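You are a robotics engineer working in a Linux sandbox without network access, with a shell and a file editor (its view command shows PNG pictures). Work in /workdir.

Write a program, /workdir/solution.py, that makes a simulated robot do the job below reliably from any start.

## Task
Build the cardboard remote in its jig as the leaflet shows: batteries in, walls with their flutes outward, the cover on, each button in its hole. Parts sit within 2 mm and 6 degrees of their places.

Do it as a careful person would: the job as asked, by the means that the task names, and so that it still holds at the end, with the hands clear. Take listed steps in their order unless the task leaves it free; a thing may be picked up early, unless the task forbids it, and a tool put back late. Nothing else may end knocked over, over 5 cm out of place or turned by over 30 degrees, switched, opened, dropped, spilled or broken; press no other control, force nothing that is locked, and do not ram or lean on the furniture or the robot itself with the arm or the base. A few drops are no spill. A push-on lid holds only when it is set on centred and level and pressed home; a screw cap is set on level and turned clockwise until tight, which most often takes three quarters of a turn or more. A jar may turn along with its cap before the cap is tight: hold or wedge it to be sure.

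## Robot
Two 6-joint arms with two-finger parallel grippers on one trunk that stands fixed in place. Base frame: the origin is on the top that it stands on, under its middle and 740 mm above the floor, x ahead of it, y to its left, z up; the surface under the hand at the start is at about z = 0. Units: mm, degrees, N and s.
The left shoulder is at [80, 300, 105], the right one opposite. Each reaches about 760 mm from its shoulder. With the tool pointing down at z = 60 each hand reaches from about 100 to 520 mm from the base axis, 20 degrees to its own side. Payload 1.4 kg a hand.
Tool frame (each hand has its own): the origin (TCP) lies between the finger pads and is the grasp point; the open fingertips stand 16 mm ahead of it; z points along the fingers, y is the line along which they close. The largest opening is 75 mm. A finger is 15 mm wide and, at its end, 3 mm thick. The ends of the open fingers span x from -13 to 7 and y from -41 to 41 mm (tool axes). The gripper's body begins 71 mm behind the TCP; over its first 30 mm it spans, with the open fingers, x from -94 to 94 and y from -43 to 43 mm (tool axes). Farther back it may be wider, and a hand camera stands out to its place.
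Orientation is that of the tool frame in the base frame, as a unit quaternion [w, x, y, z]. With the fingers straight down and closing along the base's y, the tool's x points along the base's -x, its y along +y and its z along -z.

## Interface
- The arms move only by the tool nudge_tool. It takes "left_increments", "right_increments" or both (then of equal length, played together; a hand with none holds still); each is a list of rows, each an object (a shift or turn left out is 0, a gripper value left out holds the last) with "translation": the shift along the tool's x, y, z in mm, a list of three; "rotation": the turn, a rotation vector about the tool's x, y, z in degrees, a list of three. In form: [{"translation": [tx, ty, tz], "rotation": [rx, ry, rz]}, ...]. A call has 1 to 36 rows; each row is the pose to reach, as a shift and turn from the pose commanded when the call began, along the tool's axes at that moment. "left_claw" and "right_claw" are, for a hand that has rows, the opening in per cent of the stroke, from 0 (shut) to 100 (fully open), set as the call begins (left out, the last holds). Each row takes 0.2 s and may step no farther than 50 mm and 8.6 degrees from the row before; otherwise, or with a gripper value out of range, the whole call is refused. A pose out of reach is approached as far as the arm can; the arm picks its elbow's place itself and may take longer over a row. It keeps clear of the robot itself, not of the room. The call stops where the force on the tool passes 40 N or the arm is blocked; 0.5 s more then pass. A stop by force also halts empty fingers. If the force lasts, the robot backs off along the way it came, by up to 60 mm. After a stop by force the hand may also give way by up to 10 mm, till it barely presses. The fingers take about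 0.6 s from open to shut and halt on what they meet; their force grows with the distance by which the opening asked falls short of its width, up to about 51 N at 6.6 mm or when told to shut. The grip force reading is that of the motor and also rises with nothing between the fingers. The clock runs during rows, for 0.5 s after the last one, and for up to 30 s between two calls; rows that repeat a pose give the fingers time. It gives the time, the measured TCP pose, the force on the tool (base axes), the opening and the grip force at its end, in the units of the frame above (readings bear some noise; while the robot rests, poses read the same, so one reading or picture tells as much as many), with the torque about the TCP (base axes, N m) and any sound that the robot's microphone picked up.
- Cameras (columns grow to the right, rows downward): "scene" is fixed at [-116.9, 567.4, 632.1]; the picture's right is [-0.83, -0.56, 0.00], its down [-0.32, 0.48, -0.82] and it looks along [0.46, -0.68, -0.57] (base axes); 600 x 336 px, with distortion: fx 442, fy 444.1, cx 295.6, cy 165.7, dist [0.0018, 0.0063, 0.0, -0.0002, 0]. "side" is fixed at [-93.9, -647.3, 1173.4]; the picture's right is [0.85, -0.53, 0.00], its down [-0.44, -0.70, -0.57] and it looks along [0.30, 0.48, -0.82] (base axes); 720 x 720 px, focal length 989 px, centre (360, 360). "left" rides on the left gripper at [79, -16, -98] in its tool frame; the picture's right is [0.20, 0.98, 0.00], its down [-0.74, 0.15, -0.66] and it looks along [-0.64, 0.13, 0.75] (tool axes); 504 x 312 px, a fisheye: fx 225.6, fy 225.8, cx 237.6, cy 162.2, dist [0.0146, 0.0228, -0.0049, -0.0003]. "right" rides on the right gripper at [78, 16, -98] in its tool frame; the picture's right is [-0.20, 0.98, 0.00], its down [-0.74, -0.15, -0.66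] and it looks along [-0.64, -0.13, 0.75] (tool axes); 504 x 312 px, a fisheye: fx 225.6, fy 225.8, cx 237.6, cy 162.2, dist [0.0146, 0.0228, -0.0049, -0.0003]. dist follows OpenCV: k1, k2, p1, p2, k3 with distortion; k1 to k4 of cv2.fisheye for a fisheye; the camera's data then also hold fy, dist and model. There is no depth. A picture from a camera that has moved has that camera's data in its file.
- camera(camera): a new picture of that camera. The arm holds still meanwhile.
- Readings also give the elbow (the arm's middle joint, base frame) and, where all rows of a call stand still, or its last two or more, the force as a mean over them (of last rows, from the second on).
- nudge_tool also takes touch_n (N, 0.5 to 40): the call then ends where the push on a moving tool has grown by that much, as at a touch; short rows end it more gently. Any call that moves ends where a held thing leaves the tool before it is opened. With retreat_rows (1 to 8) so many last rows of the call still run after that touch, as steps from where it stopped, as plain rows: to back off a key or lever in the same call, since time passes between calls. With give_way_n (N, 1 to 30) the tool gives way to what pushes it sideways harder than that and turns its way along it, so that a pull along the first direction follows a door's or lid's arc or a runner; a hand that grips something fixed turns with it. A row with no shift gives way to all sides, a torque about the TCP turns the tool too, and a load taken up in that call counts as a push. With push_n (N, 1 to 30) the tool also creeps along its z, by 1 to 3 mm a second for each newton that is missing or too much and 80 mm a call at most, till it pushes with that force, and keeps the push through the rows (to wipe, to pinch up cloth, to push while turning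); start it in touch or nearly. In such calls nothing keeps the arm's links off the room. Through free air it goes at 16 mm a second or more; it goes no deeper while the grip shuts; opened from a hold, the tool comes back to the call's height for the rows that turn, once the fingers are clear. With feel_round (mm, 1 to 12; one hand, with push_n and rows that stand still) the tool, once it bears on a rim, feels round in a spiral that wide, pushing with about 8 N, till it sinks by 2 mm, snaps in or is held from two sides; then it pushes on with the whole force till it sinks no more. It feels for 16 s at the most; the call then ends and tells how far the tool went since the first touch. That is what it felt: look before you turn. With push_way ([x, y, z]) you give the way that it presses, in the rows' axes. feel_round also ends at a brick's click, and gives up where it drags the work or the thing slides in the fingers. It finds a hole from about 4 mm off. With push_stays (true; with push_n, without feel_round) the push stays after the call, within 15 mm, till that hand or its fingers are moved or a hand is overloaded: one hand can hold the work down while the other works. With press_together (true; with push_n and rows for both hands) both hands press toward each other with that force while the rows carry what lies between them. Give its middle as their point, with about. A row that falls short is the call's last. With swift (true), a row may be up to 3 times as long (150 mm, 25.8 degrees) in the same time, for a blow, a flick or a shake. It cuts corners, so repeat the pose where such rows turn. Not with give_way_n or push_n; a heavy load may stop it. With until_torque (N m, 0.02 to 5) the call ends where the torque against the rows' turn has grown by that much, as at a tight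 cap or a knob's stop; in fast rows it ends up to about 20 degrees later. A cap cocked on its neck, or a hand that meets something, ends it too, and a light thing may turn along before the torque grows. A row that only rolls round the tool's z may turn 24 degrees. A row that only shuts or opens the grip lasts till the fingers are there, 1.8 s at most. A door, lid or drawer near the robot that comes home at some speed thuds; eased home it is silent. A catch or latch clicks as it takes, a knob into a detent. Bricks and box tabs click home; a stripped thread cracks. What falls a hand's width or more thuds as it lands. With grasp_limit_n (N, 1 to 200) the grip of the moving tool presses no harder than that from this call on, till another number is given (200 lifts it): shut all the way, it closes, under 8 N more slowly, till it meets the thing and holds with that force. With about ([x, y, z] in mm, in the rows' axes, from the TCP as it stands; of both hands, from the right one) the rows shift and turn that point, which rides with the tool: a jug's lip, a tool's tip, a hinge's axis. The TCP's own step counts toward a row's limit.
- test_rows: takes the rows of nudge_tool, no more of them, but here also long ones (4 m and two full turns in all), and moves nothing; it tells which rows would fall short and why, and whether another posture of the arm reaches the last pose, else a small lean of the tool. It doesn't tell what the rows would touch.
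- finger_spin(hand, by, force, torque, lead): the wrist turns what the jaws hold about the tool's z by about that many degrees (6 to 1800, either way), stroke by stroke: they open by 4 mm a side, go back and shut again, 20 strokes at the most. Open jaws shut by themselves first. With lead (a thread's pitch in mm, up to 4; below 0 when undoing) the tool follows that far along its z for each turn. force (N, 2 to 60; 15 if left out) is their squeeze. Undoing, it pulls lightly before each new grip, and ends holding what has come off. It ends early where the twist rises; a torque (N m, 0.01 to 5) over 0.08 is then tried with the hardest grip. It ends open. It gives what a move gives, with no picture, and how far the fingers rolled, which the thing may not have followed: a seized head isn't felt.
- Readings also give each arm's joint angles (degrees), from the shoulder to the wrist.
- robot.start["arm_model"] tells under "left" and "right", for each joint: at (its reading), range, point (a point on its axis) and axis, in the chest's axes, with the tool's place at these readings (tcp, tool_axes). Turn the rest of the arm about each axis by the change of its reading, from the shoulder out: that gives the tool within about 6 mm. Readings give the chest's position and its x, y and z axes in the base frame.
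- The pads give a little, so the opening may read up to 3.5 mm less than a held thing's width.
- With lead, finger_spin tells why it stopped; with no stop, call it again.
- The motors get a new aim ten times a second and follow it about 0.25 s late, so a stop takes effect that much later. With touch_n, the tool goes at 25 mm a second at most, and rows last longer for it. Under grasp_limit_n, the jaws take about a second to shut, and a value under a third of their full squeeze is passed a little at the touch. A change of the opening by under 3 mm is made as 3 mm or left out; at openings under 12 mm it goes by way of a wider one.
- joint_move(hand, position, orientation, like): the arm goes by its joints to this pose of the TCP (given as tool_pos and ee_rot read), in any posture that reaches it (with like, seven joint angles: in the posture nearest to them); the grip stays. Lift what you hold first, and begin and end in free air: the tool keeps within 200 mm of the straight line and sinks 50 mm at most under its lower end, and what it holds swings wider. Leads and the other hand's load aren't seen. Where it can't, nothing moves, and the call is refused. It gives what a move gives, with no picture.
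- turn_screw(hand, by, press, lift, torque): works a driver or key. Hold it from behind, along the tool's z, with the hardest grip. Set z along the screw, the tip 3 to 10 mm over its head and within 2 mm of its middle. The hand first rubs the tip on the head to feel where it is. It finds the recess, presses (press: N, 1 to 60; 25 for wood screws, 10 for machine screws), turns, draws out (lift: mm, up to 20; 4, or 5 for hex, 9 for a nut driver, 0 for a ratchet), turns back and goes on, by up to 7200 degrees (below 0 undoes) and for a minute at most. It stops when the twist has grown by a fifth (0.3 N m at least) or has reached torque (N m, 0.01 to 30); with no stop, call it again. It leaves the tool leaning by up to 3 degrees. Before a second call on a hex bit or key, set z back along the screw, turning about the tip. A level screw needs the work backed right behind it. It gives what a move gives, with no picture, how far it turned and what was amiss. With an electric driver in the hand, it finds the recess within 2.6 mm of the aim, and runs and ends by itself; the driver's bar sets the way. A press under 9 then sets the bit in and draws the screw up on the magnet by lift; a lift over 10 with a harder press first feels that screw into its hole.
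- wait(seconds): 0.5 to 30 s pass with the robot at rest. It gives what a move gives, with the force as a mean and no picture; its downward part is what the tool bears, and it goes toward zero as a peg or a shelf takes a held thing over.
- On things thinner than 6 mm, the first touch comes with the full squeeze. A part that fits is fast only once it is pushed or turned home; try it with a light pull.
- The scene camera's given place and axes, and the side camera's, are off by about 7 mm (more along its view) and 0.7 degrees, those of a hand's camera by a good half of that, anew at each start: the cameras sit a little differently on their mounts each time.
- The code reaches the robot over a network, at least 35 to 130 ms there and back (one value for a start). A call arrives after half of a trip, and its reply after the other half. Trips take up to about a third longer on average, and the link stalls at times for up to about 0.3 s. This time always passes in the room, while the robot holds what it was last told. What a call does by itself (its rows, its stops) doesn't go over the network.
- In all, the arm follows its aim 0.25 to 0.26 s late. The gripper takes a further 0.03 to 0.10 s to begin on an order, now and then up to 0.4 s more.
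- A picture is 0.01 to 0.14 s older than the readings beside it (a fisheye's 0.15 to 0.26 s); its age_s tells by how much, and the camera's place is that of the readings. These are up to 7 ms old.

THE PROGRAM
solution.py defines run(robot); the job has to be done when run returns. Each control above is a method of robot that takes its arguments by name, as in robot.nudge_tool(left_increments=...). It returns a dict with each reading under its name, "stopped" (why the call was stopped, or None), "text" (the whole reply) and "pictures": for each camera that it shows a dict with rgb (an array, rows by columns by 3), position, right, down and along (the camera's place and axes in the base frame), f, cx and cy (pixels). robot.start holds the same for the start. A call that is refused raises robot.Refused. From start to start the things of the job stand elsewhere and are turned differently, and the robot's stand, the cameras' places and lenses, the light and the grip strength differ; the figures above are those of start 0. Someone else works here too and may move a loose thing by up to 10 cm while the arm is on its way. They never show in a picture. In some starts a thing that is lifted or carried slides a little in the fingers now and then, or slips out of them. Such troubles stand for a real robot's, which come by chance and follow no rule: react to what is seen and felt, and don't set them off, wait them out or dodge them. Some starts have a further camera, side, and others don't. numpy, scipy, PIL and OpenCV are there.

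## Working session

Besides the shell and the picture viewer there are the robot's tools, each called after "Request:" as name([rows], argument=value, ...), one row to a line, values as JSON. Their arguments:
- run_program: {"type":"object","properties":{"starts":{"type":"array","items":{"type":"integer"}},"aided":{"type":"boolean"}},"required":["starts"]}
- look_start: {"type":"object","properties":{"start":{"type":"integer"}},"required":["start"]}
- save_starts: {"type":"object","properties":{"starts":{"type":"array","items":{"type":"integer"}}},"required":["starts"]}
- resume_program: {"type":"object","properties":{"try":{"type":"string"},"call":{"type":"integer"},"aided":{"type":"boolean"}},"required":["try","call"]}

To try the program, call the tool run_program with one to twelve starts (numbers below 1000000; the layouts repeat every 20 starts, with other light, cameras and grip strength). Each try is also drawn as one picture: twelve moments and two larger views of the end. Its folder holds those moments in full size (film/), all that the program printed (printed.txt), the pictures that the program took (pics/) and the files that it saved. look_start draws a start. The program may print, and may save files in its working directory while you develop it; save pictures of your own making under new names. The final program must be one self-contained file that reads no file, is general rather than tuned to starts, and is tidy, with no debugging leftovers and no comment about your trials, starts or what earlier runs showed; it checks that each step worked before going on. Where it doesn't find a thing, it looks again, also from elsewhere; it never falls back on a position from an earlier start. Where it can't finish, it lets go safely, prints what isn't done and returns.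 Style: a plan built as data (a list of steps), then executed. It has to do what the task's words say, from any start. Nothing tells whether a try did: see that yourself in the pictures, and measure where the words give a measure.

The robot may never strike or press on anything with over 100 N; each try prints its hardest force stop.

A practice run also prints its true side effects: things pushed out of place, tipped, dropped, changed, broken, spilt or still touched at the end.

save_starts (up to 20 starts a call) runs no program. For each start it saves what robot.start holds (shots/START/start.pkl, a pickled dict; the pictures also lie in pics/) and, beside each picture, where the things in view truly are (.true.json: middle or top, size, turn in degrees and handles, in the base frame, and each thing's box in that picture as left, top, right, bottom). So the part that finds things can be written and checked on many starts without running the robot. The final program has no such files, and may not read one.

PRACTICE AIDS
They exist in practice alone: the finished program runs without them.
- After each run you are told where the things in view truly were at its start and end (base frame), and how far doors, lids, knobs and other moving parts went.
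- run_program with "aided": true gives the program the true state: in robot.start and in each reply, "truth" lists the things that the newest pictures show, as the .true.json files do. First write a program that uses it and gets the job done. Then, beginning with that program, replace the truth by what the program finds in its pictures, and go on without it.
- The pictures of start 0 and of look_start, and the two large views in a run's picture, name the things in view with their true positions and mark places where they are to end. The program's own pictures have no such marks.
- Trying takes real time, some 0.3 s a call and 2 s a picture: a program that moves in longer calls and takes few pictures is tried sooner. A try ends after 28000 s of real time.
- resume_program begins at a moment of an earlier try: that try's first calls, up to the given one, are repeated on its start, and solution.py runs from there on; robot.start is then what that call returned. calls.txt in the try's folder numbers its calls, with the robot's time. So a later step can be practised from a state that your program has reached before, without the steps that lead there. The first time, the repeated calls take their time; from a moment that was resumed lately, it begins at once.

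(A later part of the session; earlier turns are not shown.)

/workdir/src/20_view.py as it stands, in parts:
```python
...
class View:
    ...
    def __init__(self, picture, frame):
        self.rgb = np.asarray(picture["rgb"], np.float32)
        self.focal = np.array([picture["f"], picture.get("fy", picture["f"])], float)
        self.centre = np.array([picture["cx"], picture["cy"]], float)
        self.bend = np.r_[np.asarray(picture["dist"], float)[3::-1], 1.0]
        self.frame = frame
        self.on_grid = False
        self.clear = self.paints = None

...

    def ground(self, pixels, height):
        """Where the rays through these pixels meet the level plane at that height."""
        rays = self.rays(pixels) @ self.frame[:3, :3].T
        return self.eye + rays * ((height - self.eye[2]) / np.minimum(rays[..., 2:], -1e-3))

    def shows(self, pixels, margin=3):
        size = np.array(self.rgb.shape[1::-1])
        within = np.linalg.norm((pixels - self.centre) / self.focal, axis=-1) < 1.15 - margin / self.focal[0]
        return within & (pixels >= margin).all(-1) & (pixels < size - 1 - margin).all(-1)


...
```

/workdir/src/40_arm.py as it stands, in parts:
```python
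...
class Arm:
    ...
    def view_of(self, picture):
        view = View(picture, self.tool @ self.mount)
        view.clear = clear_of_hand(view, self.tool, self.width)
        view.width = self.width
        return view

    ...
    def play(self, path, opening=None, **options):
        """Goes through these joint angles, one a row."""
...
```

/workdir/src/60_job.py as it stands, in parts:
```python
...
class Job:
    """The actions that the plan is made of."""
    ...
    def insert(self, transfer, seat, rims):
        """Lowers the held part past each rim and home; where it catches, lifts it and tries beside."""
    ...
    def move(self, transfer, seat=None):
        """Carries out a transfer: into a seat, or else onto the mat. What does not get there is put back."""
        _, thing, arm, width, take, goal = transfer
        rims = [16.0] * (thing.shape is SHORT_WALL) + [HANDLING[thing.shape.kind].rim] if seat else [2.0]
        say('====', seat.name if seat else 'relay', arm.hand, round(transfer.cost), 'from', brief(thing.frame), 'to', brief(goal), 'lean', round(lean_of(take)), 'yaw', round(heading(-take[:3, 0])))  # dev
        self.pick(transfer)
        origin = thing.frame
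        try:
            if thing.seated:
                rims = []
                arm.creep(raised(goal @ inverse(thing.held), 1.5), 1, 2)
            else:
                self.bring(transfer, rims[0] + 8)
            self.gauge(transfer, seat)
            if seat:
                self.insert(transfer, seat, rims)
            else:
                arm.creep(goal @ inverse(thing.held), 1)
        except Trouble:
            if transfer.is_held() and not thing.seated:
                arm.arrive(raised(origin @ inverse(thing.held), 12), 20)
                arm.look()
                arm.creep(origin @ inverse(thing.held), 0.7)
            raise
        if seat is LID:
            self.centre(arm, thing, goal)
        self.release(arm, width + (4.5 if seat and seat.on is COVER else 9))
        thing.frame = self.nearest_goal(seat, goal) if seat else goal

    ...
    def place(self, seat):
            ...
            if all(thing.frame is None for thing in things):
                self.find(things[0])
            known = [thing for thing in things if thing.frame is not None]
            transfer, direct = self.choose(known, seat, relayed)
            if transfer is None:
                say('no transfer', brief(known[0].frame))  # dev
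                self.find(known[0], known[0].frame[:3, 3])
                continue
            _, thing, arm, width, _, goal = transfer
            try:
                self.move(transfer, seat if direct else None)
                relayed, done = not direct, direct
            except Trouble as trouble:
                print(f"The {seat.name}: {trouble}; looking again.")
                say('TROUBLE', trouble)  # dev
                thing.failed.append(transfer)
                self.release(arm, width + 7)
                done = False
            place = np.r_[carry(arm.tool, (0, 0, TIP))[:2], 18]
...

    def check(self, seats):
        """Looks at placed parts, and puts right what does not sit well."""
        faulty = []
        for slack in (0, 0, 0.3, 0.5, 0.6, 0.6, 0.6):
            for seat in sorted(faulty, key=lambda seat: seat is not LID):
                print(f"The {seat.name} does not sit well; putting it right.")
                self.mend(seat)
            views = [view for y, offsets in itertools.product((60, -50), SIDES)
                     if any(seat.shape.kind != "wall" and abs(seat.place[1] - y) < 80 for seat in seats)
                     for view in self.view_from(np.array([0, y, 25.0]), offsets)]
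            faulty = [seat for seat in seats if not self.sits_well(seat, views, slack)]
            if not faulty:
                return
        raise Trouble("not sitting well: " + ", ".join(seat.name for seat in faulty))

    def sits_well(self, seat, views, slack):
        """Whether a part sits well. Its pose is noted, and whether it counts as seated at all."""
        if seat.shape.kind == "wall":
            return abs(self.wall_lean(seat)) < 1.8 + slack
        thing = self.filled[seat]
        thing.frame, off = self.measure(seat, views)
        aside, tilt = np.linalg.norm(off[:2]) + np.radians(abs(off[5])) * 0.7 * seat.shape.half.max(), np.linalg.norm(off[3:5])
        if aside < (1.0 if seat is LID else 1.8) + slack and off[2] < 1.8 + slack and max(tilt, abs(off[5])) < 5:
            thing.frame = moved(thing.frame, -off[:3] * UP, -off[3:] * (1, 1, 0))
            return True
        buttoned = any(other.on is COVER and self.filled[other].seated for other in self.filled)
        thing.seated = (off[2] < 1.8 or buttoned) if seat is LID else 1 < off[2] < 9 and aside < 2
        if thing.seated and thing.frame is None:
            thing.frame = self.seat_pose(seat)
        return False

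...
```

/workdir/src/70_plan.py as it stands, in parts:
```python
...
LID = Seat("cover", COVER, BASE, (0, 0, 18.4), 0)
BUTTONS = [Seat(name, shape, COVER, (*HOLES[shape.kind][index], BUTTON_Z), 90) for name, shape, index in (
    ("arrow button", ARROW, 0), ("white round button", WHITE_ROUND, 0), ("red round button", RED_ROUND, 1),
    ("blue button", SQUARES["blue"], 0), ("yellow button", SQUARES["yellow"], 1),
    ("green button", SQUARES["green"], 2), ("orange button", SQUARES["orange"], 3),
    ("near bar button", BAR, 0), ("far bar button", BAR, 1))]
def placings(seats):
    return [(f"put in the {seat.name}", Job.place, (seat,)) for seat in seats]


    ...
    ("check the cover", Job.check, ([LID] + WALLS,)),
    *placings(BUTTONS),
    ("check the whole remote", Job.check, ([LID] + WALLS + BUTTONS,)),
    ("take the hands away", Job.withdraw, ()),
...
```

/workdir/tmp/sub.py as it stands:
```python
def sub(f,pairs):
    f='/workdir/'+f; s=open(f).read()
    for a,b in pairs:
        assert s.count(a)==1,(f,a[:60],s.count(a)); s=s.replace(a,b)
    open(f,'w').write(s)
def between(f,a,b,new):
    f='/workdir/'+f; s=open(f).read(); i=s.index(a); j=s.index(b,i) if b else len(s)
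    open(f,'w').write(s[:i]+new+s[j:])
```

```bash
cd /workdir && cat src/30_shapes.py
```

```text
# ---------------------------------------------------------------- what the parts look like

# Each colour as log(red / green) and log(blue / green), under light in which the mat has the first one.
HUES = {"mat": (-0.61, -0.24), "card": (0.19, -0.39), "red": (0.85, -0.1), "orange": (0.58, -0.9),
        "yellow": (0.1, -1.05), "green": (-0.75, -0.65), "blue": (-0.58, 0.5), "grey": (0.0, 0.03)}
PAINTS = list(HUES) + ["bright", "dim", "hole"]


def paint_maps(view):
    """For each paint, how much each pixel looks like it."""
    if view.paints is None:
        soft = cv2.GaussianBlur(view.rgb, (0, 0), 0.7)
        green = mat_green(soft)
        mat = np.median(soft[green], 0) + 4 if green.sum() > 2000 else 125 * np.exp(np.insert(HUES["mat"], 1, 0))
        sheen = np.clip(0.7 * (soft.max(2) - 1.4 * mat[1]), 0, 0.55 * soft.min(2))
        light = np.log((soft - sheen[..., None] + 4) / mat)
        hue = light[..., ::2] - light[..., 1:2] + HUES["mat"]
        hue = np.clip(hue, (-1.1, -1.2), (1.0, 0.7)).astype(np.float32)
        likeness = np.stack([np.exp(-((hue - np.float32(centre)) ** 2).sum(2) / 0.08) for centre in HUES.values()])
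        maps = dict(zip(HUES, likeness / (likeness.sum(0) + 1e-4)))
        level = np.log(view.rgb.mean(2) + 15)
        maps.update(bright=2.5 * level, dim=-2.5 * level, hole=-0.7 * maps["grey"] - 0.7 * level)
        view.paints = np.stack([maps[paint] for paint in PAINTS])
    return view.paints


def paint_at(view, pixels, paints):
    maps = paint_maps(view)
    rows = np.clip(pixels[..., 1], 0, maps.shape[1] - 1) + paints * maps.shape[1]
    return sample(maps.reshape(-1, maps.shape[2]), np.stack([pixels[..., 0], rows], -1))


def oblong(length, width, centre=(0, 0)):
    return np.array([(1, 1), (-1, 1), (-1, -1), (1, -1)]) * (length / 2, width / 2) + centre


def disc(diameter, centre=(0, 0), corners=16):
    angles = np.arange(corners) * 2 * np.pi / corners
    return 0.505 * diameter * np.c_[np.cos(angles), np.sin(angles)] + centre


def pointers(inner, outer, width, count):
    corners = np.array([(outer, 0, 0), (inner, width / 2, 0), (inner, -width / 2, 0)])
    return [carry(pose(turn=(0, 0, 360 * k / count)), corners)[:, :2] for k in range(count)]


def level_faces(outlines, height, paint):
    return [(np.c_[outline, np.full(len(outline), height)], paint) for outline in outlines]


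def prism(outline, levels, paints, top=None):
    """The faces of an upright prism that is painted in layers."""
    faces = level_faces([outline[::-1]], levels[0], "card")
    for low, high, paint in zip(levels[:-1], levels[1:], paints):
        for start, end in zip(outline, np.roll(outline, -1, 0)):
            faces.append((np.array([(*start, low), (*end, low), (*end, high), (*start, high)]), paint))
    return faces + level_faces([outline], levels[-1], top or paints[-1])


class Shape:
    """A kind of part: its painted faces about its middle, its main colour, and the turn after which it looks the same."""

    def __init__(self, kind, faces, colour, period=360):
        self.kind, self.faces, self.colour, self.period = kind, faces, PAINTS.index(colour), period
        corners = np.concatenate([face for face, _ in faces])
        self.half = np.abs(corners).max(0)
        step = 2.0 + self.half.max() / 40
        rings = [np.concatenate([np.linspace(start, end, int(np.linalg.norm(end - start) / step) + 1, endpoint=False)
                                 for start, end in zip(face, np.roll(face, -1, 0))]) for face, _ in faces]
        counts = [len(ring) for ring in rings]
        self.rings = np.split(np.arange(sum(counts)), np.cumsum(counts)[:-1])
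        self.points = np.concatenate(rings)
        self.next = np.concatenate([np.roll(ring, -1) for ring in self.rings])
        self.paints = np.repeat([PAINTS.index(paint) for _, paint in faces], counts)
        self.normals = np.repeat([unit(np.cross(face[1] - face[0], face[2] - face[1])) for face, _ in faces], counts, 0)

    def depth(self, frame):
        """How far the part reaches below its middle."""
        down = np.abs(frame[2, :3]) * self.half
        if self.kind in ("round", "arrow"):
            return np.hypot(down[0], down[1]) + down[2]
        return down[0] + np.hypot(down[1], down[2]) if self.kind == "battery" else down.sum()


def button(kind, outline, colour, period, marks=()):
    faces = prism(outline, (-10, 2.0, 10), ("card", colour))
    for outlines, paint in marks:
        faces += level_faces(outlines, 10, paint)
    return Shape(kind, faces, colour, period)


def wall(length):
    """A wall without its tabs; its flutes face -y."""
    faces = prism(oblong(length, 4.0), (-8, 8), ("card",))
    faces[1] = (faces[1][0], "red")
    return Shape("wall", faces, "red")


HOLES = {"arrow": [(0, -51)], "round": [(-11, -80.2), (11, -80.2)], "bar": [(-11, 29), (11, 29)],
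         "square": [(-11, 1), (11, 1), (-11, -20), (11, -20)]}
TABS = 6.0
BASE_Z = 14.5
BUTTON_Z = -1.9

BASE = Shape("base", level_faces([oblong(58, 210)], 0, "grey")
             + level_faces([oblong(4.8, 30, (x, y)) for x in (-24.3, 24.3) for y in (-60, 60)]
                           + [oblong(24, 4.8, (0, y)) for y in (-100.3, 100.3)], 0, "hole")
             + prism(oblong(41, 142.5, (0, -25.2)), (0, 6.7), ("card",), "red"), "red")
COVER = Shape("cover", prism(oblong(58, 210.2), (-2.2, 2.2), ("card",), "grey")
              + level_faces([disc(30.8, at, 32) for at in HOLES["arrow"]] + [disc(14.8, at) for at in HOLES["round"]]
                            + [oblong(13.8, 13.8, at) for at in HOLES["square"]]
                            + [oblong(12.8, 26.8, at) for at in HOLES["bar"]], 2.2, "hole")
              + level_faces([oblong(23.5, 30, (0, 75.7))], 2.2, "bright"), "grey")
BATTERY = Shape("battery", [(carry(pose(turn=(0, 90, 0)), face), paint)
                            for face, paint in prism(disc(10.4), (-22, 11, 22), ("blue", "grey"))], "blue")
LONG_WALL, SHORT_WALL = wall(204.6), wall(43.0)
ARROW = button("arrow", disc(30, corners=24), "grey", 90,
               [(pointers(8.3, 13.4, 6, 4) + [disc(11)], "bright"), ([disc(7.8)], "dim")])
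BAR = button("bar", oblong(26, 12), "grey", 180, [(pointers(4.7, 10.4, 6.4, 2), "bright")])
WHITE_ROUND = button("round", disc(14), "grey", 15, [([disc(7.4)], "dim"), ([disc(3.8)], "bright")])
RED_ROUND = button("round", disc(14), "red", 15, [([disc(7.4)], "bright"), ([disc(3.8)], "dim")])
SQUARES = {colour: button("square", oblong(13, 13), colour, 90) for colour in ("blue", "yellow", "green", "orange")}


@functools.cache
def cover_with(buttons):
    """The cover as it looks with these (shape, hole) buttons in it."""
    top = COVER.half[2]
    faces = [(carry(pose((*hole, BUTTON_Z), (0, 0, 90)), face), paint) for shape, hole in buttons for face, paint in shape.faces]
    heads = [(np.maximum(face, (-np.inf, -np.inf, top)), paint) for face, paint in faces if face[:, 2].max() > top]
    return Shape("cover", COVER.faces + heads, "grey")


# ---------------------------------------------------------------- fitting a shape to pictures

def hidden_by(boxes, points, eye):
    """Which points lie behind or in one of these (pose, half size) boxes."""
    hidden = np.zeros(len(points), bool)
    for frame, half in boxes:
        starts = carry(inverse(frame), points)
        ways = carry(inverse(frame), eye) - starts + 1e-9
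        near, far = np.sort([(-half - starts) / ways, (half - starts) / ways], 0)
        hidden |= np.maximum(near.max(1), 0) + 1e-3 < far.min(1)
    return hidden


class Outline:
    """The borders between a shape's paints as a view should show them."""

    def __init__(self, view, shape, frame, boxes=()):
        self.view = view
        corners = carry(frame, shape.points)
        pixels = view.project(corners)
        facing = ((view.eye - corners) * (shape.normals @ frame[:3, :3].T)).sum(1) > 0
        origin = pixels.min(0) - 4
        drawing = np.zeros((2 * (pixels.max(0) + 4 - origin)).astype(int)[::-1], np.uint8)
        fine = np.round(32 * (pixels - origin)).astype(np.int32)
        for ring in shape.rings:
            if facing[ring[0]]:
                cv2.fillPoly(drawing, [fine[ring]], int(shape.paints[ring[0]]), shift=4)
        along = pixels[shape.next] - pixels
        points, pixels = (corners + corners[shape.next]) / 2, pixels + along / 2
        inward = unit(along)[:, ::-1] * (1, -1)
        inner, outer = (drawing[tuple(np.round(2 * (pixels + step * inward - origin)).astype(int).T[::-1])]
                        for step in (1.5, -1.5))
        border = facing & (inner == shape.paints) & (outer != shape.paints)
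        kept = border & view.shows(pixels) & ~hidden_by(boxes, points, view.eye)
        kept &= sample(view.clear, pixels) > 0.99
        lengths = np.linalg.norm(along, axis=1)
        self.share = lengths[kept].sum() / (lengths[border].sum() + 1e-9)
        self.points, self.pixels, self.inward = points[kept], pixels[kept], inward[kept]
        self.paints, self.lengths = shape.paints[kept], lengths[kept]

    def flow(self):
        """How each pixel moves per mm along x, y and z."""
        return 10 * (self.view.project(self.points + 0.1 * np.eye(3)[:, None]) - self.view.project(self.points))

    def contrast(self, pixels):
        """How much more of its paint there is inside each border than outside, were it at these pixels."""
        sides = np.stack([pixels + 1.5 * self.inward, pixels - 1.5 * self.inward])
        inner, outer = paint_at(self.view, sides, self.paints)
        step = np.abs(np.subtract(*paint_at(self.view, sides, PAINTS.index("bright"))))
        by_light = np.where(self.paints < len(HUES), 0.6 * inner * outer * np.minimum(step, 1), 0)
        return np.clip(inner - outer + by_light, -1, 1)

    def offsets(self, reach):
        """How far inward the picture's nearest fitting edge lies, and how well it fits."""
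        steps = np.arange(-reach - 1.5, reach + 1.6, 0.5)
        tracks = self.pixels + steps[:, None, None] * self.inward
        colours = sample(self.view.rgb, tracks)
        strength = ndimage.gaussian_filter1d(np.linalg.norm(colours[2:] - colours[:-2], axis=2), 1.0, axis=0)
        fitness = np.maximum(self.contrast(tracks[1:-1]), 0) + 0.1
        liking = fitness * np.sqrt(strength) * np.exp(-0.7 * (steps[1:-1, None] / reach) ** 2)
        offsets, strength = peak_offsets(strength.T, liking.T, steps[1:-1])
        fitness = np.maximum(self.contrast(self.pixels + offsets[:, None] * self.inward), 0) + 0.1
        return offsets, fitness * np.minimum(strength / 10, 1)


def outlines(views, shape, frame, boxes):
    found = [Outline(view, shape, frame, boxes) for view in views]
    return [outline for outline in found if len(outline.points) > 2]


def match(views, shape, frame, boxes=(), shifts=((0, 0, 0),)):
    """How well the views show the shape at this pose, about 0 to 0.8, for each of these small shifts."""
    total, length = np.zeros(len(shifts)), 20.0
    for outline in outlines(views, shape, frame, boxes):
        total += outline.contrast(outline.pixels + np.tensordot(shifts, outline.flow(), 1)) @ outline.lengths
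        length += outline.lengths.sum()
    return total / length


def colour_match(views, shape, frame):
    """Like match, by the borders of the shape's main colour alone."""
    total, length = 0.0, 20.0
    for outline in outlines(views, shape, frame, ()):
        lengths = outline.lengths * (outline.paints == shape.colour)
        total, length = total + outline.contrast(outline.pixels) @ lengths, length + lengths.sum()
    return total / length


def fit(views, shape, guess, spread, boxes=(), start=None):
    """The pose near the guess that the views show, and its match. The spread says how far off the guess may be."""
    frame = guess if start is None else start
    prior = np.diag(np.array(spread, float) ** -2) if np.ndim(spread) == 1 else np.linalg.inv(spread @ spread.T)
    for reach in (4, 3, 3, 2, 2, 1.5):
        normal, pull = prior.copy(), prior @ gap(guess, frame)
        for outline in outlines(views, shape, frame, boxes):
            offsets, fitness = outline.offsets(reach)
            by_shift = (outline.flow() * outline.inward).sum(2).T
            slope = np.c_[by_shift, np.radians(np.cross(outline.points - frame[:3, 3], by_shift))]
            weighted = slope.T * outline.lengths * fitness / (1 + (1.5 * offsets / reach) ** 2) ** 2
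            normal, pull = normal + weighted @ slope, pull + weighted @ offsets
        step = np.linalg.solve(normal, pull)
        frame = moved(frame, step[:3], step[3:])
    return frame, match(views, shape, frame, boxes)[0]
```

```bash
cd /workdir && grep -n "view.width\|\.share\b" src/*.py | cut -c1-140; python - <<'E'
import sys; sys.path.insert(0,'tmp')
from sub import *
sub('src/40_arm.py',[("        view.width = self.width\n","        view.width = self.width  # dev\n")])
sub('src/20_view.py',[("self.clear = self.paints = None","self.clear = self.paints = self.tool = None")])
sub('src/30_shapes.py',[("        self.share = lengths[kept].sum() / (lengths[border].sum() + 1e-9)\n","")])
sub('src/60_job.py',[('''    def check(self, seats):
        """Looks at placed parts, and puts right what does not sit well."""
''','''    def check(self, seats, play=1.0):
        """Looks at placed parts, and puts right what does not sit well. The cover may be off its middle by the play."""
'''),
("self.sits_well(seat, views, slack)]","self.sits_well(seat, views, play, slack)]"),
("def sits_well(self, seat, views, slack):","def sits_well(self, seat, views, play, slack):"),
("(1.0 if seat is LID else 1.8)","(play if seat is LID else 1.8)")])
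sub('src/70_plan.py',[('''    *placings(BUTTONS),
''','''    *placings(BUTTONS[:3]),
    ("check the arrow and round buttons", Job.check, ([LID] + BUTTONS[:3], 2.5)),
    *placings(BUTTONS[3:7]),
    ("check the square buttons", Job.check, ([LID] + BUTTONS[3:7], 2.5)),
    *placings(BUTTONS[7:]),
''')])
E
cat > build.sh <<'E'
#!/bin/bash
cd /workdir
if [ "$1" = final ]; then cat src/*.py | grep -v '# dev$' | python -c "
import sys,re
s=sys.stdin.read(); s=re.sub(r'\n+(# -{20})',r'\n\n\n\1',s); s=re.sub(r'\n{4,}','\n\n\n',s); print(s.rstrip())" > solution.py; else cat src/*.py exp/devlog.py exp/main.py $1 > solution.py; fi
python -c "import solution"
E
./build.sh final; python -m pyflakes solution.py; awk 'length>128{print FILENAME":"FNR": "length}' solution.py; grep -n "say(\|brief(\|TRACE\|\.score" solution.py; wc solution.py
python - <<'E'
import re,ast
s=open('/workdir/solution.py').read()
names={n.name for n in ast.walk(ast.parse(s)) if isinstance(n,(ast.FunctionDef,ast.ClassDef))}|set(re.findall(r'^([A-Z_]+)\b',s,re.M))
print([n for n in names if len(re.findall(r'\b'+n+r'\b',s))<2])
for f in ast.walk(ast.parse(s)):
    if isinstance(f,ast.FunctionDef):
        st={n.id for n in ast.walk(f) if isinstance(n,ast.Name) and isinstance(n.ctx,ast.Store)}|{a.arg for a in f.args.args}; ld={n.id for n in ast.walk(f) if isinstance(n,ast.Name) and isinstance(n.ctx,ast.Load)}
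        if st-ld-{'_','self'}: print(f.name,st-ld-{'_'})
E
```

```text
src/30_shapes.py:170:        self.share = lengths[kept].sum() / (lengths[border].sum() + 1e-9)
src/40_arm.py:137:        view.width = self.width
solution.py:477: 129
solution.py:1207: 130
solution.py:1302: 129
solution.py:1393: 129
solution.py:1402: 129
 1871 11630 95368 solution.py
['ground']
move {'take'}
python3.13: No module named pyflakes
```

```bash
cd /workdir && python - <<'E'
import sys; sys.path.insert(0,'tmp')
from sub import *
between('src/20_view.py','    def ground(self','    def shows(self','')
sub('src/60_job.py',[('''        _, thing, arm, width, take, goal = transfer
        rims''','''        _, thing, arm, width, _, goal = transfer
        take = transfer.take  # dev
        rims''')])
E
./build.sh final; for n in 472 1202 1297 1388 1397; do sed -n ${n}p solution.py; done; cp solution.py final_v3.py
```

```text
    faces = [(carry(pose((*hole, BUTTON_Z), (0, 0, 90)), face), paint) for shape, hole in buttons for face, paint in shape.faces]
        if LEANS[0] - 1 < lean < LEANS[1] + 1 and abs(up @ turn[:3, 1]) < 0.55 and (tipped or angle % 10 == 0 or abs(angle) > 30):
            level = moved(thing.frame, -thing.frame[:3, 3], (90 - tilt_of(thing.frame)) * unit(np.cross(UP, thing.frame[:3, 2])))
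        return [view for offsets in (AROUND_WALL if shape.kind == "wall" else AROUND) for view in self.view_from(place, offsets)]
                self.bench.search([thing], self.views_of(thing.shape, thing.frame[:3, 3]) + views * (thing.shape.kind == "wall"))
```

Request:
run_program(starts=[300,301,303,305,307,308,310,314,318,319])

```text
start 300: the program ran to its end; ended at 851 s after 411 calls; force stops 0; side effects: none; picture: runs/024_start300/film.png
truly, at the start (base frame, mm): long wall middle [449.0, 180.0, 21.0], turned 90.0 degrees; long wall middle [384.0, 180.0, 21.0], turned -90.0 degrees; short wall middle [304.0, 195.0, 21.0], turned 0.0 degrees; short wall middle [304.0, 255.0, 21.0], turned 180.0 degrees; battery middle [324.0, 115.0, 16.0], turned -135.0 degrees; battery middle [276.0, 115.0, 16.0], turned -135.0 degrees; keypad cover middle [454.0, -290.0, 20.0], turned -90.0 degrees; round button middle [329.0, -206.0, 18.0], turned -111.0 degrees; round button middle [301.0, -175.0, 18.0], turned 59.0 degrees; arrow button middle [323.0, -342.0, 18.0], turned -109.0 degrees; square button middle [304.0, 1.0, 18.0], turned 77.0 degrees; square button middle [295.0, -37.0, 18.0], turned 163.0 degrees; square button middle [335.0, -149.0, 18.0], turned -6.0 degrees; square button middle [517.0, -314.0, 18.0], turned -96.0 degrees; bar button middle [354.0, -276.0, 18.0], turned -18.0 degrees; bar button middle [379.0, -352.0, 18.0], turned -65.0 degrees
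truly, at the end (base frame, mm): long wall middle [414.0, -55.0, 20.0], turned 90.0 degrees; long wall middle [365.0, -55.0, 20.0], turned -90.0 degrees; short wall middle [389.0, -155.0, 20.0], turned 0.0 degrees; short wall middle [389.0, 46.0, 20.0], turned 180.0 degrees; battery middle [379.0, 14.0, 20.0], turned 0.0 degrees; battery middle [399.0, 14.0, 20.0], turned -116.0 degrees; keypad cover middle [390.0, -55.0, 30.0], turned -90.0 degrees; round button middle [401.0, -135.0, 31.0], turned -113.0 degrees; round button middle [379.0, -135.0, 31.0], turned 23.0 degrees; arrow button middle [390.0, -106.0, 31.0], turned -90.0 degrees; square button middle [401.0, -75.0, 31.0], turned 90.0 degrees; square button middle [379.0, -75.0, 31.0], turned -180.0 degrees; square button middle [400.0, -54.0, 31.0], turned 0.0 degrees; square button middle [378.0, -54.0, 31.0], turned 0.0 degrees; bar button middle [378.0, -26.0, 31.0], turned 90.0 degrees; bar button middle [400.0, -26.0, 31.0], turned 90.0 degrees
The remote is built.

start 301: the program ran to its end; ended at 1130 s after 520 calls; force stops 0; side effects: none; picture: runs/024_start301/film.png
truly, at the start (base frame, mm): long wall middle [449.0, 330.0, 21.0], turned 90.0 degrees; long wall middle [384.0, 330.0, 21.0], turned -90.0 degrees; short wall middle [304.0, 345.0, 21.0], turned 0.0 degrees; short wall middle [304.0, 405.0, 21.0], turned -180.0 degrees; battery middle [324.0, 265.0, 16.0], turned -135.0 degrees; battery middle [276.0, 265.0, 16.0], turned -135.0 degrees; keypad cover middle [454.0, -140.0, 20.0], turned -90.0 degrees; round button middle [299.0, 20.0, 18.0], turned 68.0 degrees; round button middle [327.0, -131.0, 18.0], turned -114.0 degrees; arrow button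 middle [314.0, -225.0, 18.0], turned -90.0 degrees; square button middle [306.0, -15.0, 18.0], turned -67.0 degrees; square button middle [352.0, -240.0, 18.0], turned 136.0 degrees; square button middle [513.0, -133.0, 18.0], turned 13.0 degrees; square button middle [326.0, 197.0, 18.0], turned -113.0 degrees; bar button middle [380.0, -145.0, 18.0], turned 167.0 degrees; bar button middle [295.0, -92.0, 18.0], turned 75.0 degrees
truly, at the end (base frame, mm): long wall middle [413.0, 95.0, 20.0], turned 90.0 degrees; long wall middle [364.0, 96.0, 20.0], turned -90.0 degrees; short wall middle [389.0, -5.0, 20.0], turned 0.0 degrees; short wall middle [388.0, 196.0, 20.0], turned 180.0 degrees; battery middle [378.0, 164.0, 20.0], turned -180.0 degrees; battery middle [398.0, 164.0, 20.0], turned -104.0 degrees; keypad cover middle [389.0, 95.0, 30.0], turned -90.0 degrees; round button middle [400.0, 15.0, 31.0], turned 45.0 degrees; round button middle [378.0, 15.0, 31.0], turned 158.0 degrees; arrow button middle [389.0, 44.0, 31.0], turned -180.0 degrees; square button middle [400.0, 75.0, 31.0], turned -90.0 degrees; square button middle [378.0, 75.0, 31.0], turned -180.0 degrees; square button middle [400.0, 96.0, 31.0], turned 90.0 degrees; square button middle [378.0, 96.0, 31.0], turned -90.0 degrees; bar button middle [400.0, 124.0, 31.0], turned 90.0 degrees; bar button middle [378.0, 124.0, 31.0], turned 90.0 degrees
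The cover does not sit well; putting it right.
The remote is built.

start 303: the program ran to its end; ended at 885 s after 431 calls; force stops 0; side effects: none; picture: runs/024_start303/film.png
truly, at the start (base frame, mm): long wall middle [399.0, 180.0, 21.0], turned 90.0 degrees; long wall middle [334.0, 180.0, 21.0], turned -90.0 degrees; short wall middle [254.0, 195.0, 21.0], turned 0.0 degrees; short wall middle [254.0, 255.0, 21.0], turned 180.0 degrees; battery middle [274.0, 115.0, 16.0], turned -136.0 degrees; battery middle [226.0, 115.0, 16.0], turned -136.0 degrees; keypad cover middle [404.0, -290.0, 20.0], turned -90.0 degrees; round button middle [330.0, -260.0, 18.0], turned 80.0 degrees; round button middle [267.0, -288.0, 18.0], turned -53.0 degrees; arrow button middle [288.0, -412.0, 15.0], turned 6.0 degrees; square button middle [296.0, -368.0, 18.0], turned -34.0 degrees; square button middle [270.0, -156.0, 18.0], turned 36.0 degrees; square button middle [291.0, -237.0, 18.0], turned -94.0 degrees; square button middle [329.0, -320.0, 18.0], turned -7.0 degrees; bar button middle [345.0, -392.0, 18.0], turned -159.0 degrees; bar button middle [271.0, -22.0, 18.0], turned -47.0 degrees
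truly, at the end (base frame, mm): long wall middle [364.0, -55.0, 20.0], turned 90.0 degrees; long wall middle [315.0, -55.0, 20.0], turned -90.0 degrees; short wall middle [339.0, -156.0, 20.0], turned 0.0 degrees; short wall middle [340.0, 46.0, 20.0], turned 180.0 degrees; battery middle [329.0, 16.0, 20.0], turned 180.0 degrees; battery middle [350.0, 13.0, 20.0], turned -115.0 degrees; keypad cover middle [340.0, -55.0, 30.0], turned -90.0 degrees; round button middle [351.0, -135.0, 31.0], turned 84.0 degrees; round button middle [329.0, -135.0, 31.0], turned -47.0 degrees; arrow button middle [340.0, -106.0, 31.0], turned 0.0 degrees; square button middle [351.0, -75.0, 31.0], turned 0.0 degrees; square button middle [329.0, -75.0, 31.0], turned 0.0 degrees; square button middle [351.0, -54.0, 31.0], turned -90.0 degrees; square button middle [329.0, -54.0, 31.0], turned 0.0 degrees; bar button middle [329.0, -26.0, 31.0], turned -90.0 degrees; bar button middle [350.0, -26.0, 31.0], turned -90.0 degrees
The short wall by the pad does not sit well; putting it right.
The remote is built.

start 305: the program ran to its end; ended at 1061 s after 521 calls; force stops 0; side effects: none; picture: runs/024_start305/film.png
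truly, at the start (base frame, mm): long wall middle [399.0, 230.0, 21.0], turned 90.0 degrees; long wall middle [334.0, 230.0, 21.0], turned -90.0 degrees; short wall middle [254.0, 245.0, 21.0], turned 0.0 degrees; short wall middle [254.0, 305.0, 21.0], turned -180.0 degrees; battery middle [274.0, 165.0, 16.0], turned -134.0 degrees; battery middle [226.0, 165.0, 16.0], turned -134.0 degrees; keypad cover middle [404.0, -240.0, 20.0], turned -90.0 degrees; round button middle [270.0, 63.0, 18.0], turned 135.0 degrees; round button middle [336.0, -272.0, 18.0], turned -143.0 degrees; arrow button middle [264.0, -325.0, 18.0], turned -90.0 degrees; square button middle [489.0, -293.0, 7.0], turned 41.0 degrees; square button middle [281.0, -283.0, 18.0], turned 51.0 degrees; square button middle [313.0, -306.0, 18.0], turned 61.0 degrees; square button middle [332.0, -217.0, 18.0], turned -34.0 degrees; bar button middle [287.0, -240.0, 18.0], turned -155.0 degrees; bar button middle [262.0, -84.0, 18.0], turned 59.0 degrees
truly, at the end (base frame, mm): long wall middle [364.0, -5.0, 20.0], turned 90.0 degrees; long wall middle [314.0, -5.0, 20.0], turned -90.0 degrees; short wall middle [339.0, -106.0, 20.0], turned 0.0 degrees; short wall middle [339.0, 96.0, 20.0], turned -180.0 degrees; battery middle [349.0, 63.0, 20.0], turned -116.0 degrees; keypad cover middle [339.0, -5.0, 30.0], turned -90.0 degrees; round button middle [351.0, -85.0, 31.0], turned 135.0 degrees; round button middle [329.0, -85.0, 31.0], turned -151.0 degrees; arrow button middle [340.0, -56.0, 31.0], turned -90.0 degrees; square button middle [351.0, -25.0, 31.0], turned -180.0 degrees; square button middle [329.0, -25.0, 31.0], turned 90.0 degrees; square button middle [351.0, -4.0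, 31.0], turned 90.0 degrees; square button middle [329.0, -4.0, 31.0], turned 0.0 degrees; bar button middle [351.0, 24.0, 31.0], turned -90.0 degrees; bar button middle [328.0, 24.0, 31.0], turned 90.0 degrees; remote back middle [339.0, -5.0, 15.0], turned -90.0 degrees
The orange button: it is no longer where it was; looking again.
The remote is built.

start 307: the program ran to its end; ended at 1071 s after 520 calls; force stops 0; side effects: none; picture: runs/024_start307/film.png
truly, at the start (base frame, mm): long wall middle [399.0, 380.0, 21.0], turned 90.0 degrees; long wall middle [334.0, 380.0, 21.0], turned -90.0 degrees; short wall middle [254.0, 395.0, 21.0], turned 0.0 degrees; short wall middle [254.0, 455.0, 21.0], turned 180.0 degrees; battery middle [274.0, 315.0, 16.0], turned -134.0 degrees; battery middle [226.0, 315.0, 16.0], turned -134.0 degrees; keypad cover middle [404.0, -90.0, 20.0], turned -90.0 degrees; round button middle [328.0, -101.0, 18.0], turned -32.0 degrees; round button middle [270.0, 58.0, 18.0], turned -31.0 degrees; arrow button middle [248.0, -7.0, 18.0], turned 58.0 degrees; square button middle [291.0, -39.0, 18.0], turned 40.0 degrees; square button middle [297.0, 14.0, 18.0], turned 82.0 degrees; square button middle [324.0, -177.0, 18.0], turned -90.0 degrees; square button middle [267.0, 177.0, 18.0], turned -168.0 degrees; bar button middle [456.0, -122.0, 18.0], turned -64.0 degrees; bar button middle [246.0, 220.0, 18.0], turned 104.0 degrees
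truly, at the end (base frame, mm): long wall middle [364.0, 145.0, 20.0], turned 90.0 degrees; long wall middle [314.0, 146.0, 20.0], turned -90.0 degrees; short wall middle [340.0, 45.0, 20.0], turned 0.0 degrees; short wall middle [339.0, 246.0, 20.0], turned -180.0 degrees; battery middle [329.0, 214.0, 20.0], turned -105.0 degrees; battery middle [349.0, 214.0, 20.0], turned -105.0 degrees; keypad cover middle [339.0, 144.0, 30.0], turned -90.0 degrees; round button middle [350.0, 64.0, 31.0], turned -113.0 degrees; round button middle [328.0, 64.0, 31.0], turned -37.0 degrees; arrow button middle [339.0, 93.0, 31.0], turned 90.0 degrees; square button middle [350.0, 124.0, 31.0], turned 90.0 degrees; square button middle [328.0, 124.0, 31.0], turned 90.0 degrees; square button middle [350.0, 145.0, 31.0], turned -90.0 degrees; square button middle [328.0, 145.0, 31.0], turned 180.0 degrees; bar button middle [350.0, 173.0, 31.0], turned -90.0 degrees; bar button middle [328.0, 173.0, 31.0], turned 90.0 degrees
The cover: the right arm was stopped: stopped in row 9 (right hand): the held thing left the tool; the commanded pose is now the measured one; looking again.
The remote is built.

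start 308: the program ran to its end; ended at 1117 s after 533 calls; force stops 0; side effects: none; picture: runs/024_start308/film.png
truly, at the start (base frame, mm): long wall middle [449.0, 280.0, 21.0], turned 90.0 degrees; long wall middle [384.0, 280.0, 21.0], turned -90.0 degrees; short wall middle [304.0, 295.0, 21.0], turned 0.0 degrees; short wall middle [304.0, 355.0, 21.0], turned -180.0 degrees; battery middle [324.0, 215.0, 16.0], turned -136.0 degrees; battery middle [276.0, 215.0, 16.0], turned -136.0 degrees; keypad cover middle [454.0, -190.0, 20.0], turned -90.0 degrees; round button middle [297.0, 99.0, 18.0], turned -71.0 degrees; round button middle [374.0, -233.0, 18.0], turned -90.0 degrees; arrow button middle [333.0, -327.0, 15.0], turned -179.0 degrees; square button middle [351.0, -85.0, 18.0], turned 40.0 degrees; square button middle [357.0, -147.0, 18.0], turned 5.0 degrees; square button middle [311.0, -50.0, 18.0], turned -95.0 degrees; square button middle [331.0, 26.0, 18.0], turned 119.0 degrees; bar button middle [389.0, -279.0, 18.0], turned 77.0 degrees; bar button middle [387.0, -108.0, 18.0], turned -23.0 degrees
truly, at the end (base frame, mm): long wall middle [413.0, 45.0, 20.0], turned 90.0 degrees; long wall middle [364.0, 45.0, 20.0], turned -90.0 degrees; short wall middle [389.0, -56.0, 20.0], turned 0.0 degrees; short wall middle [389.0, 146.0, 20.0], turned 180.0 degrees; keypad cover middle [389.0, 45.0, 30.0], turned -90.0 degrees; round button middle [400.0, -35.0, 31.0], turned 45.0 degrees; round button middle [378.0, -35.0, 31.0], turned -90.0 degrees; arrow button middle [389.0, -6.0, 31.0], turned 0.0 degrees; square button middle [400.0, 25.0, 31.0], turned 0.0 degrees; square button middle [378.0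, 25.0, 31.0], turned 0.0 degrees; square button middle [400.0, 46.0, 31.0], turned -90.0 degrees; square button middle [378.0, 46.0, 31.0], turned 90.0 degrees; bar button middle [378.0, 74.0, 31.0], turned 90.0 degrees; bar button middle [400.0, 74.0, 31.0], turned -90.0 degrees; remote board middle [369.0, 45.0, 10.0], turned -90.0 degrees; remote back middle [389.0, 45.0, 15.0], turned -90.0 degrees
The cover does not sit well; putting it right.
The cover does not sit well; putting it right.
The remote is built.

start 310: the program ran to its end; ended at 974 s after 492 calls; force stops 0; side effects: none; picture: runs/024_start310/film.png
truly, at the start (base frame, mm): long wall middle [399.0, 230.0, 21.0], turned 90.0 degrees; long wall middle [334.0, 230.0, 21.0], turned -90.0 degrees; short wall middle [254.0, 245.0, 21.0], turned 0.0 degrees; short wall middle [254.0, 305.0, 21.0], turned -180.0 degrees; battery middle [274.0, 165.0, 16.0], turned -131.0 degrees; battery middle [226.0, 165.0, 16.0], turned -131.0 degrees; keypad cover middle [404.0, -240.0, 20.0], turned -90.0 degrees; round button middle [253.0, 64.0, 18.0], turned -130.0 degrees; round button middle [312.0, -372.0, 7.0], turned 1.0 degrees; arrow button middle [264.0, -325.0, 18.0], turned -90.0 degrees; square button middle [316.0, -181.0, 18.0], turned -103.0 degrees; square button middle [288.0, 36.0, 18.0], turned 103.0 degrees; square button middle [285.0, -118.0, 18.0], turned -63.0 degrees; square button middle [285.0, 8.0, 18.0], turned 179.0 degrees; bar button middle [266.0, -55.0, 18.0], turned -97.0 degrees; bar button middle [278.0, -262.0, 18.0], turned -69.0 degrees
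truly, at the end (base frame, mm): long wall middle [363.0, -4.0, 20.0], turned 90.0 degrees; long wall middle [314.0, -5.0, 20.0], turned -90.0 degrees; short wall middle [338.0, -105.0, 20.0], turned 0.0 degrees; short wall middle [339.0, 96.0, 20.0], turned 180.0 degrees; battery middle [329.0, 64.0, 20.0], turned 180.0 degrees; battery middle [349.0, 64.0, 20.0], turned -180.0 degrees; keypad cover middle [339.0, -5.0, 30.0], turned -90.0 degrees; round button middle [351.0, -85.0, 31.0], turned -135.0 degrees; round button middle [329.0, -85.0, 31.0], turned 90.0 degrees; arrow button middle [340.0, -56.0, 31.0], turned -90.0 degrees; square button middle [350.0, -25.0, 31.0], turned -90.0 degrees; square button middle [328.0, -25.0, 31.0], turned 90.0 degrees; square button middle [350.0, -4.0, 31.0], turned -90.0 degrees; square button middle [328.0, -4.0, 31.0], turned -180.0 degrees; bar button middle [328.0, 24.0, 31.0], turned -90.0 degrees; bar button middle [350.0, 24.0, 31.0], turned -90.0 degrees
The cover does not sit well; putting it right.
The remote is built.

start 314: the program ran to its end; ended at 1240 s after 632 calls; force stops 0; side effects: none; picture: runs/024_start314/film.png
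truly, at the start (base frame, mm): long wall middle [349.0, 180.0, 21.0], turned 90.0 degrees; long wall middle [284.0, 180.0, 21.0], turned -90.0 degrees; short wall middle [204.0, 195.0, 21.0], turned 0.0 degrees; short wall middle [204.0, 255.0, 21.0], turned -180.0 degrees; battery middle [224.0, 115.0, 16.0], turned -135.0 degrees; battery middle [176.0, 115.0, 16.0], turned -135.0 degrees; keypad cover middle [354.0, -290.0, 20.0], turned -90.0 degrees; round button middle [255.0, -248.0, 18.0], turned -16.0 degrees; round button middle [244.0, -295.0, 18.0], turned -15.0 degrees; arrow button middle [214.0, -375.0, 18.0], turned -90.0 degrees; square button middle [438.0, -317.0, 7.0], turned 90.0 degrees; square button middle [226.0, 26.0, 18.0], turned -13.0 degrees; square button middle [403.0, -282.0, 18.0], turned 80.0 degrees; square button middle [217.0, -119.0, 18.0], turned 104.0 degrees; bar button middle [214.0, -307.0, 18.0], turned -90.0 degrees; bar button middle [267.0, -414.0, 15.0], turned 117.0 degrees
truly, at the end (base frame, mm): long wall middle [313.0, -55.0, 20.0], turned 90.0 degrees; long wall middle [264.0, -54.0, 20.0], turned -90.0 degrees; short wall middle [289.0, -155.0, 20.0], turned 0.0 degrees; battery middle [279.0, 15.0, 20.0], turned -117.0 degrees; battery middle [299.0, 14.0, 20.0], turned 180.0 degrees; keypad cover middle [289.0, -55.0, 30.0], turned -90.0 degrees; round button middle [300.0, -135.0, 31.0], turned -23.0 degrees; round button middle [278.0, -135.0, 31.0], turned -23.0 degrees; arrow button middle [289.0, -106.0, 31.0], turned -90.0 degrees; square button middle [300.0, -75.0, 31.0], turned 90.0 degrees; square button middle [278.0, -75.0, 31.0], turned 0.0 degrees; square button middle [300.0, -54.0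, 31.0], turned 90.0 degrees; square button middle [278.0, -54.0, 31.0], turned 90.0 degrees; bar button middle [278.0, -26.0, 31.0], turned -90.0 degrees; bar button middle [300.0, -26.0, 31.0], turned -90.0 degrees; remote back middle [289.0, -55.0, 15.0], turned -90.0 degrees
The cover does not sit well; putting it right.
The far long wall does not sit well; putting it right.
The near long wall does not sit well; putting it right.
The short wall by the pad does not sit well; putting it right.
The short wall by the batteries does not sit well; putting it right.
The cover does not sit well; putting it right.
The remote is built.

start 318: the program ran to its end; ended at 1049 s after 502 calls; force stops 0; side effects: none; picture: runs/024_start318/film.png
truly, at the start (base frame, mm): long wall middle [449.0, 330.0, 21.0], turned 90.0 degrees; long wall middle [384.0, 330.0, 21.0], turned -90.0 degrees; short wall middle [304.0, 345.0, 21.0], turned 0.0 degrees; short wall middle [304.0, 405.0, 21.0], turned 180.0 degrees; battery middle [324.0, 265.0, 16.0], turned -130.0 degrees; battery middle [276.0, 265.0, 16.0], turned -130.0 degrees; keypad cover middle [454.0, -140.0, 20.0], turned -90.0 degrees; round button middle [325.0, 41.0, 18.0], turned -138.0 degrees; round button middle [295.0, 88.0, 18.0], turned 175.0 degrees; arrow button middle [315.0, -252.0, 18.0], turned 140.0 degrees; square button middle [313.0, -89.0, 18.0], turned 26.0 degrees; square button middle [348.0, -80.0, 18.0], turned -159.0 degrees; square button middle [362.0, -111.0, 18.0], turned 150.0 degrees; square button middle [533.0, -149.0, 7.0], turned 88.0 degrees; bar button middle [300.0, 147.0, 18.0], turned 71.0 degrees; bar button middle [303.0, -17.0, 18.0],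 turned 21.0 degrees
truly, at the end (base frame, mm): long wall middle [414.0, 95.0, 20.0], turned 90.0 degrees; long wall middle [365.0, 95.0, 20.0], turned -90.0 degrees; short wall middle [390.0, -5.0, 20.0], turned 0.0 degrees; short wall middle [389.0, 196.0, 20.0], turned -180.0 degrees; battery middle [379.0, 164.0, 20.0], turned 180.0 degrees; battery middle [400.0, 164.0, 20.0], turned -180.0 degrees; keypad cover middle [389.0, 95.0, 30.0], turned -90.0 degrees; round button middle [400.0, 15.0, 31.0], turned 135.0 degrees; round button middle [378.0, 15.0, 31.0], turned 113.0 degrees; arrow button middle [389.0, 44.0, 31.0], turned 90.0 degrees; square button middle [400.0, 75.0, 31.0], turned 90.0 degrees; square button middle [378.0, 75.0, 31.0], turned -90.0 degrees; square button middle [400.0, 96.0, 31.0], turned 0.0 degrees; square button middle [378.0, 96.0, 31.0], turned -90.0 degrees; bar button middle [378.0, 124.0, 31.0], turned 90.0 degrees; bar button middle [400.0, 124.0, 31.0], turned 90.0 degrees
The cover does not sit well; putting it right.
The remote is built.

start 319: the program ran to its end; ended at 1022 s after 507 calls; force stops 0; side effects: none; picture: runs/024_start319/film.png
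truly, at the start (base frame, mm): long wall middle [449.0, 380.0, 21.0], turned 90.0 degrees; long wall middle [384.0, 380.0, 21.0], turned -90.0 degrees; short wall middle [304.0, 395.0, 21.0], turned 0.0 degrees; short wall middle [304.0, 455.0, 21.0], turned 180.0 degrees; battery middle [324.0, 315.0, 16.0], turned -134.0 degrees; battery middle [276.0, 315.0, 16.0], turned -134.0 degrees; keypad cover middle [454.0, -90.0, 20.0], turned -90.0 degrees; round button middle [326.0, 37.0, 18.0], turned 51.0 degrees; round button middle [369.0, -1.0, 18.0], turned 7.0 degrees; arrow button middle [353.0, -89.0, 18.0], turned 178.0 degrees; square button middle [397.0, -93.0, 18.0], turned 12.0 degrees; square button middle [320.0, 213.0, 18.0], turned 178.0 degrees; square button middle [360.0, -219.0, 7.0], turned -166.0 degrees; square button middle [366.0, -39.0, 18.0], turned -75.0 degrees; bar button middle [320.0, -10.0, 18.0], turned -70.0 degrees; bar button middle [304.0, 85.0, 18.0], turned -58.0 degrees
truly, at the end (base frame, mm): long wall middle [414.0, 145.0, 20.0], turned 90.0 degrees; long wall middle [365.0, 146.0, 20.0], turned -90.0 degrees; short wall middle [390.0, 45.0, 20.0], turned 0.0 degrees; short wall middle [389.0, 246.0, 20.0], turned -180.0 degrees; battery middle [399.0, 214.0, 20.0], turned 0.0 degrees; battery middle [379.0, 214.0, 20.0], turned -180.0 degrees; keypad cover middle [389.0, 145.0, 30.0], turned -90.0 degrees; round button middle [400.0, 65.0, 31.0], turned 22.0 degrees; round button middle [378.0, 65.0, 31.0], turned -23.0 degrees; arrow button middle [389.0, 94.0, 31.0], turned 180.0 degrees; square button middle [400.0, 125.0, 31.0], turned 0.0 degrees; square button middle [378.0, 125.0, 31.0], turned 180.0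 degrees; square button middle [400.0, 146.0, 31.0], turned -90.0 degrees; square button middle [378.0, 146.0, 31.0], turned 0.0 degrees; bar button middle [400.0, 174.0, 31.0], turned -90.0 degrees; bar button middle [378.0, 174.0, 31.0], turned -90.0 degrees
The cover does not sit well; putting it right.
The remote is built.
```

```bash
cd /workdir; ls runs/024_start314 runs/024_start314/film; ls runs/024_start314/pics | wc -l; sed -n '1,5p' runs/024_start314/calls.txt | cut -c1-200; python -c "
from PIL import Image; print(Image.open('runs/024_start314/film.png').size)"
```

```text
runs/024_start314:
calls.txt
film
film.png
pics
printed.txt
solution.py

runs/024_start314/film:
00_0s.png
01_40s.png
02_97s.png
03_133s.png
04_198s.png
05_286s.png
06_398s.png
07_554s.png
08_768s.png
09_902s.png
10_1057s.png
11_1240s.png
458
1 0.8 s joint_move
2 0.9 s camera
3 3.1 s nudge_tool
4 3.2 s camera
5 4.4 s nudge_tool
(1280, 1000)
```

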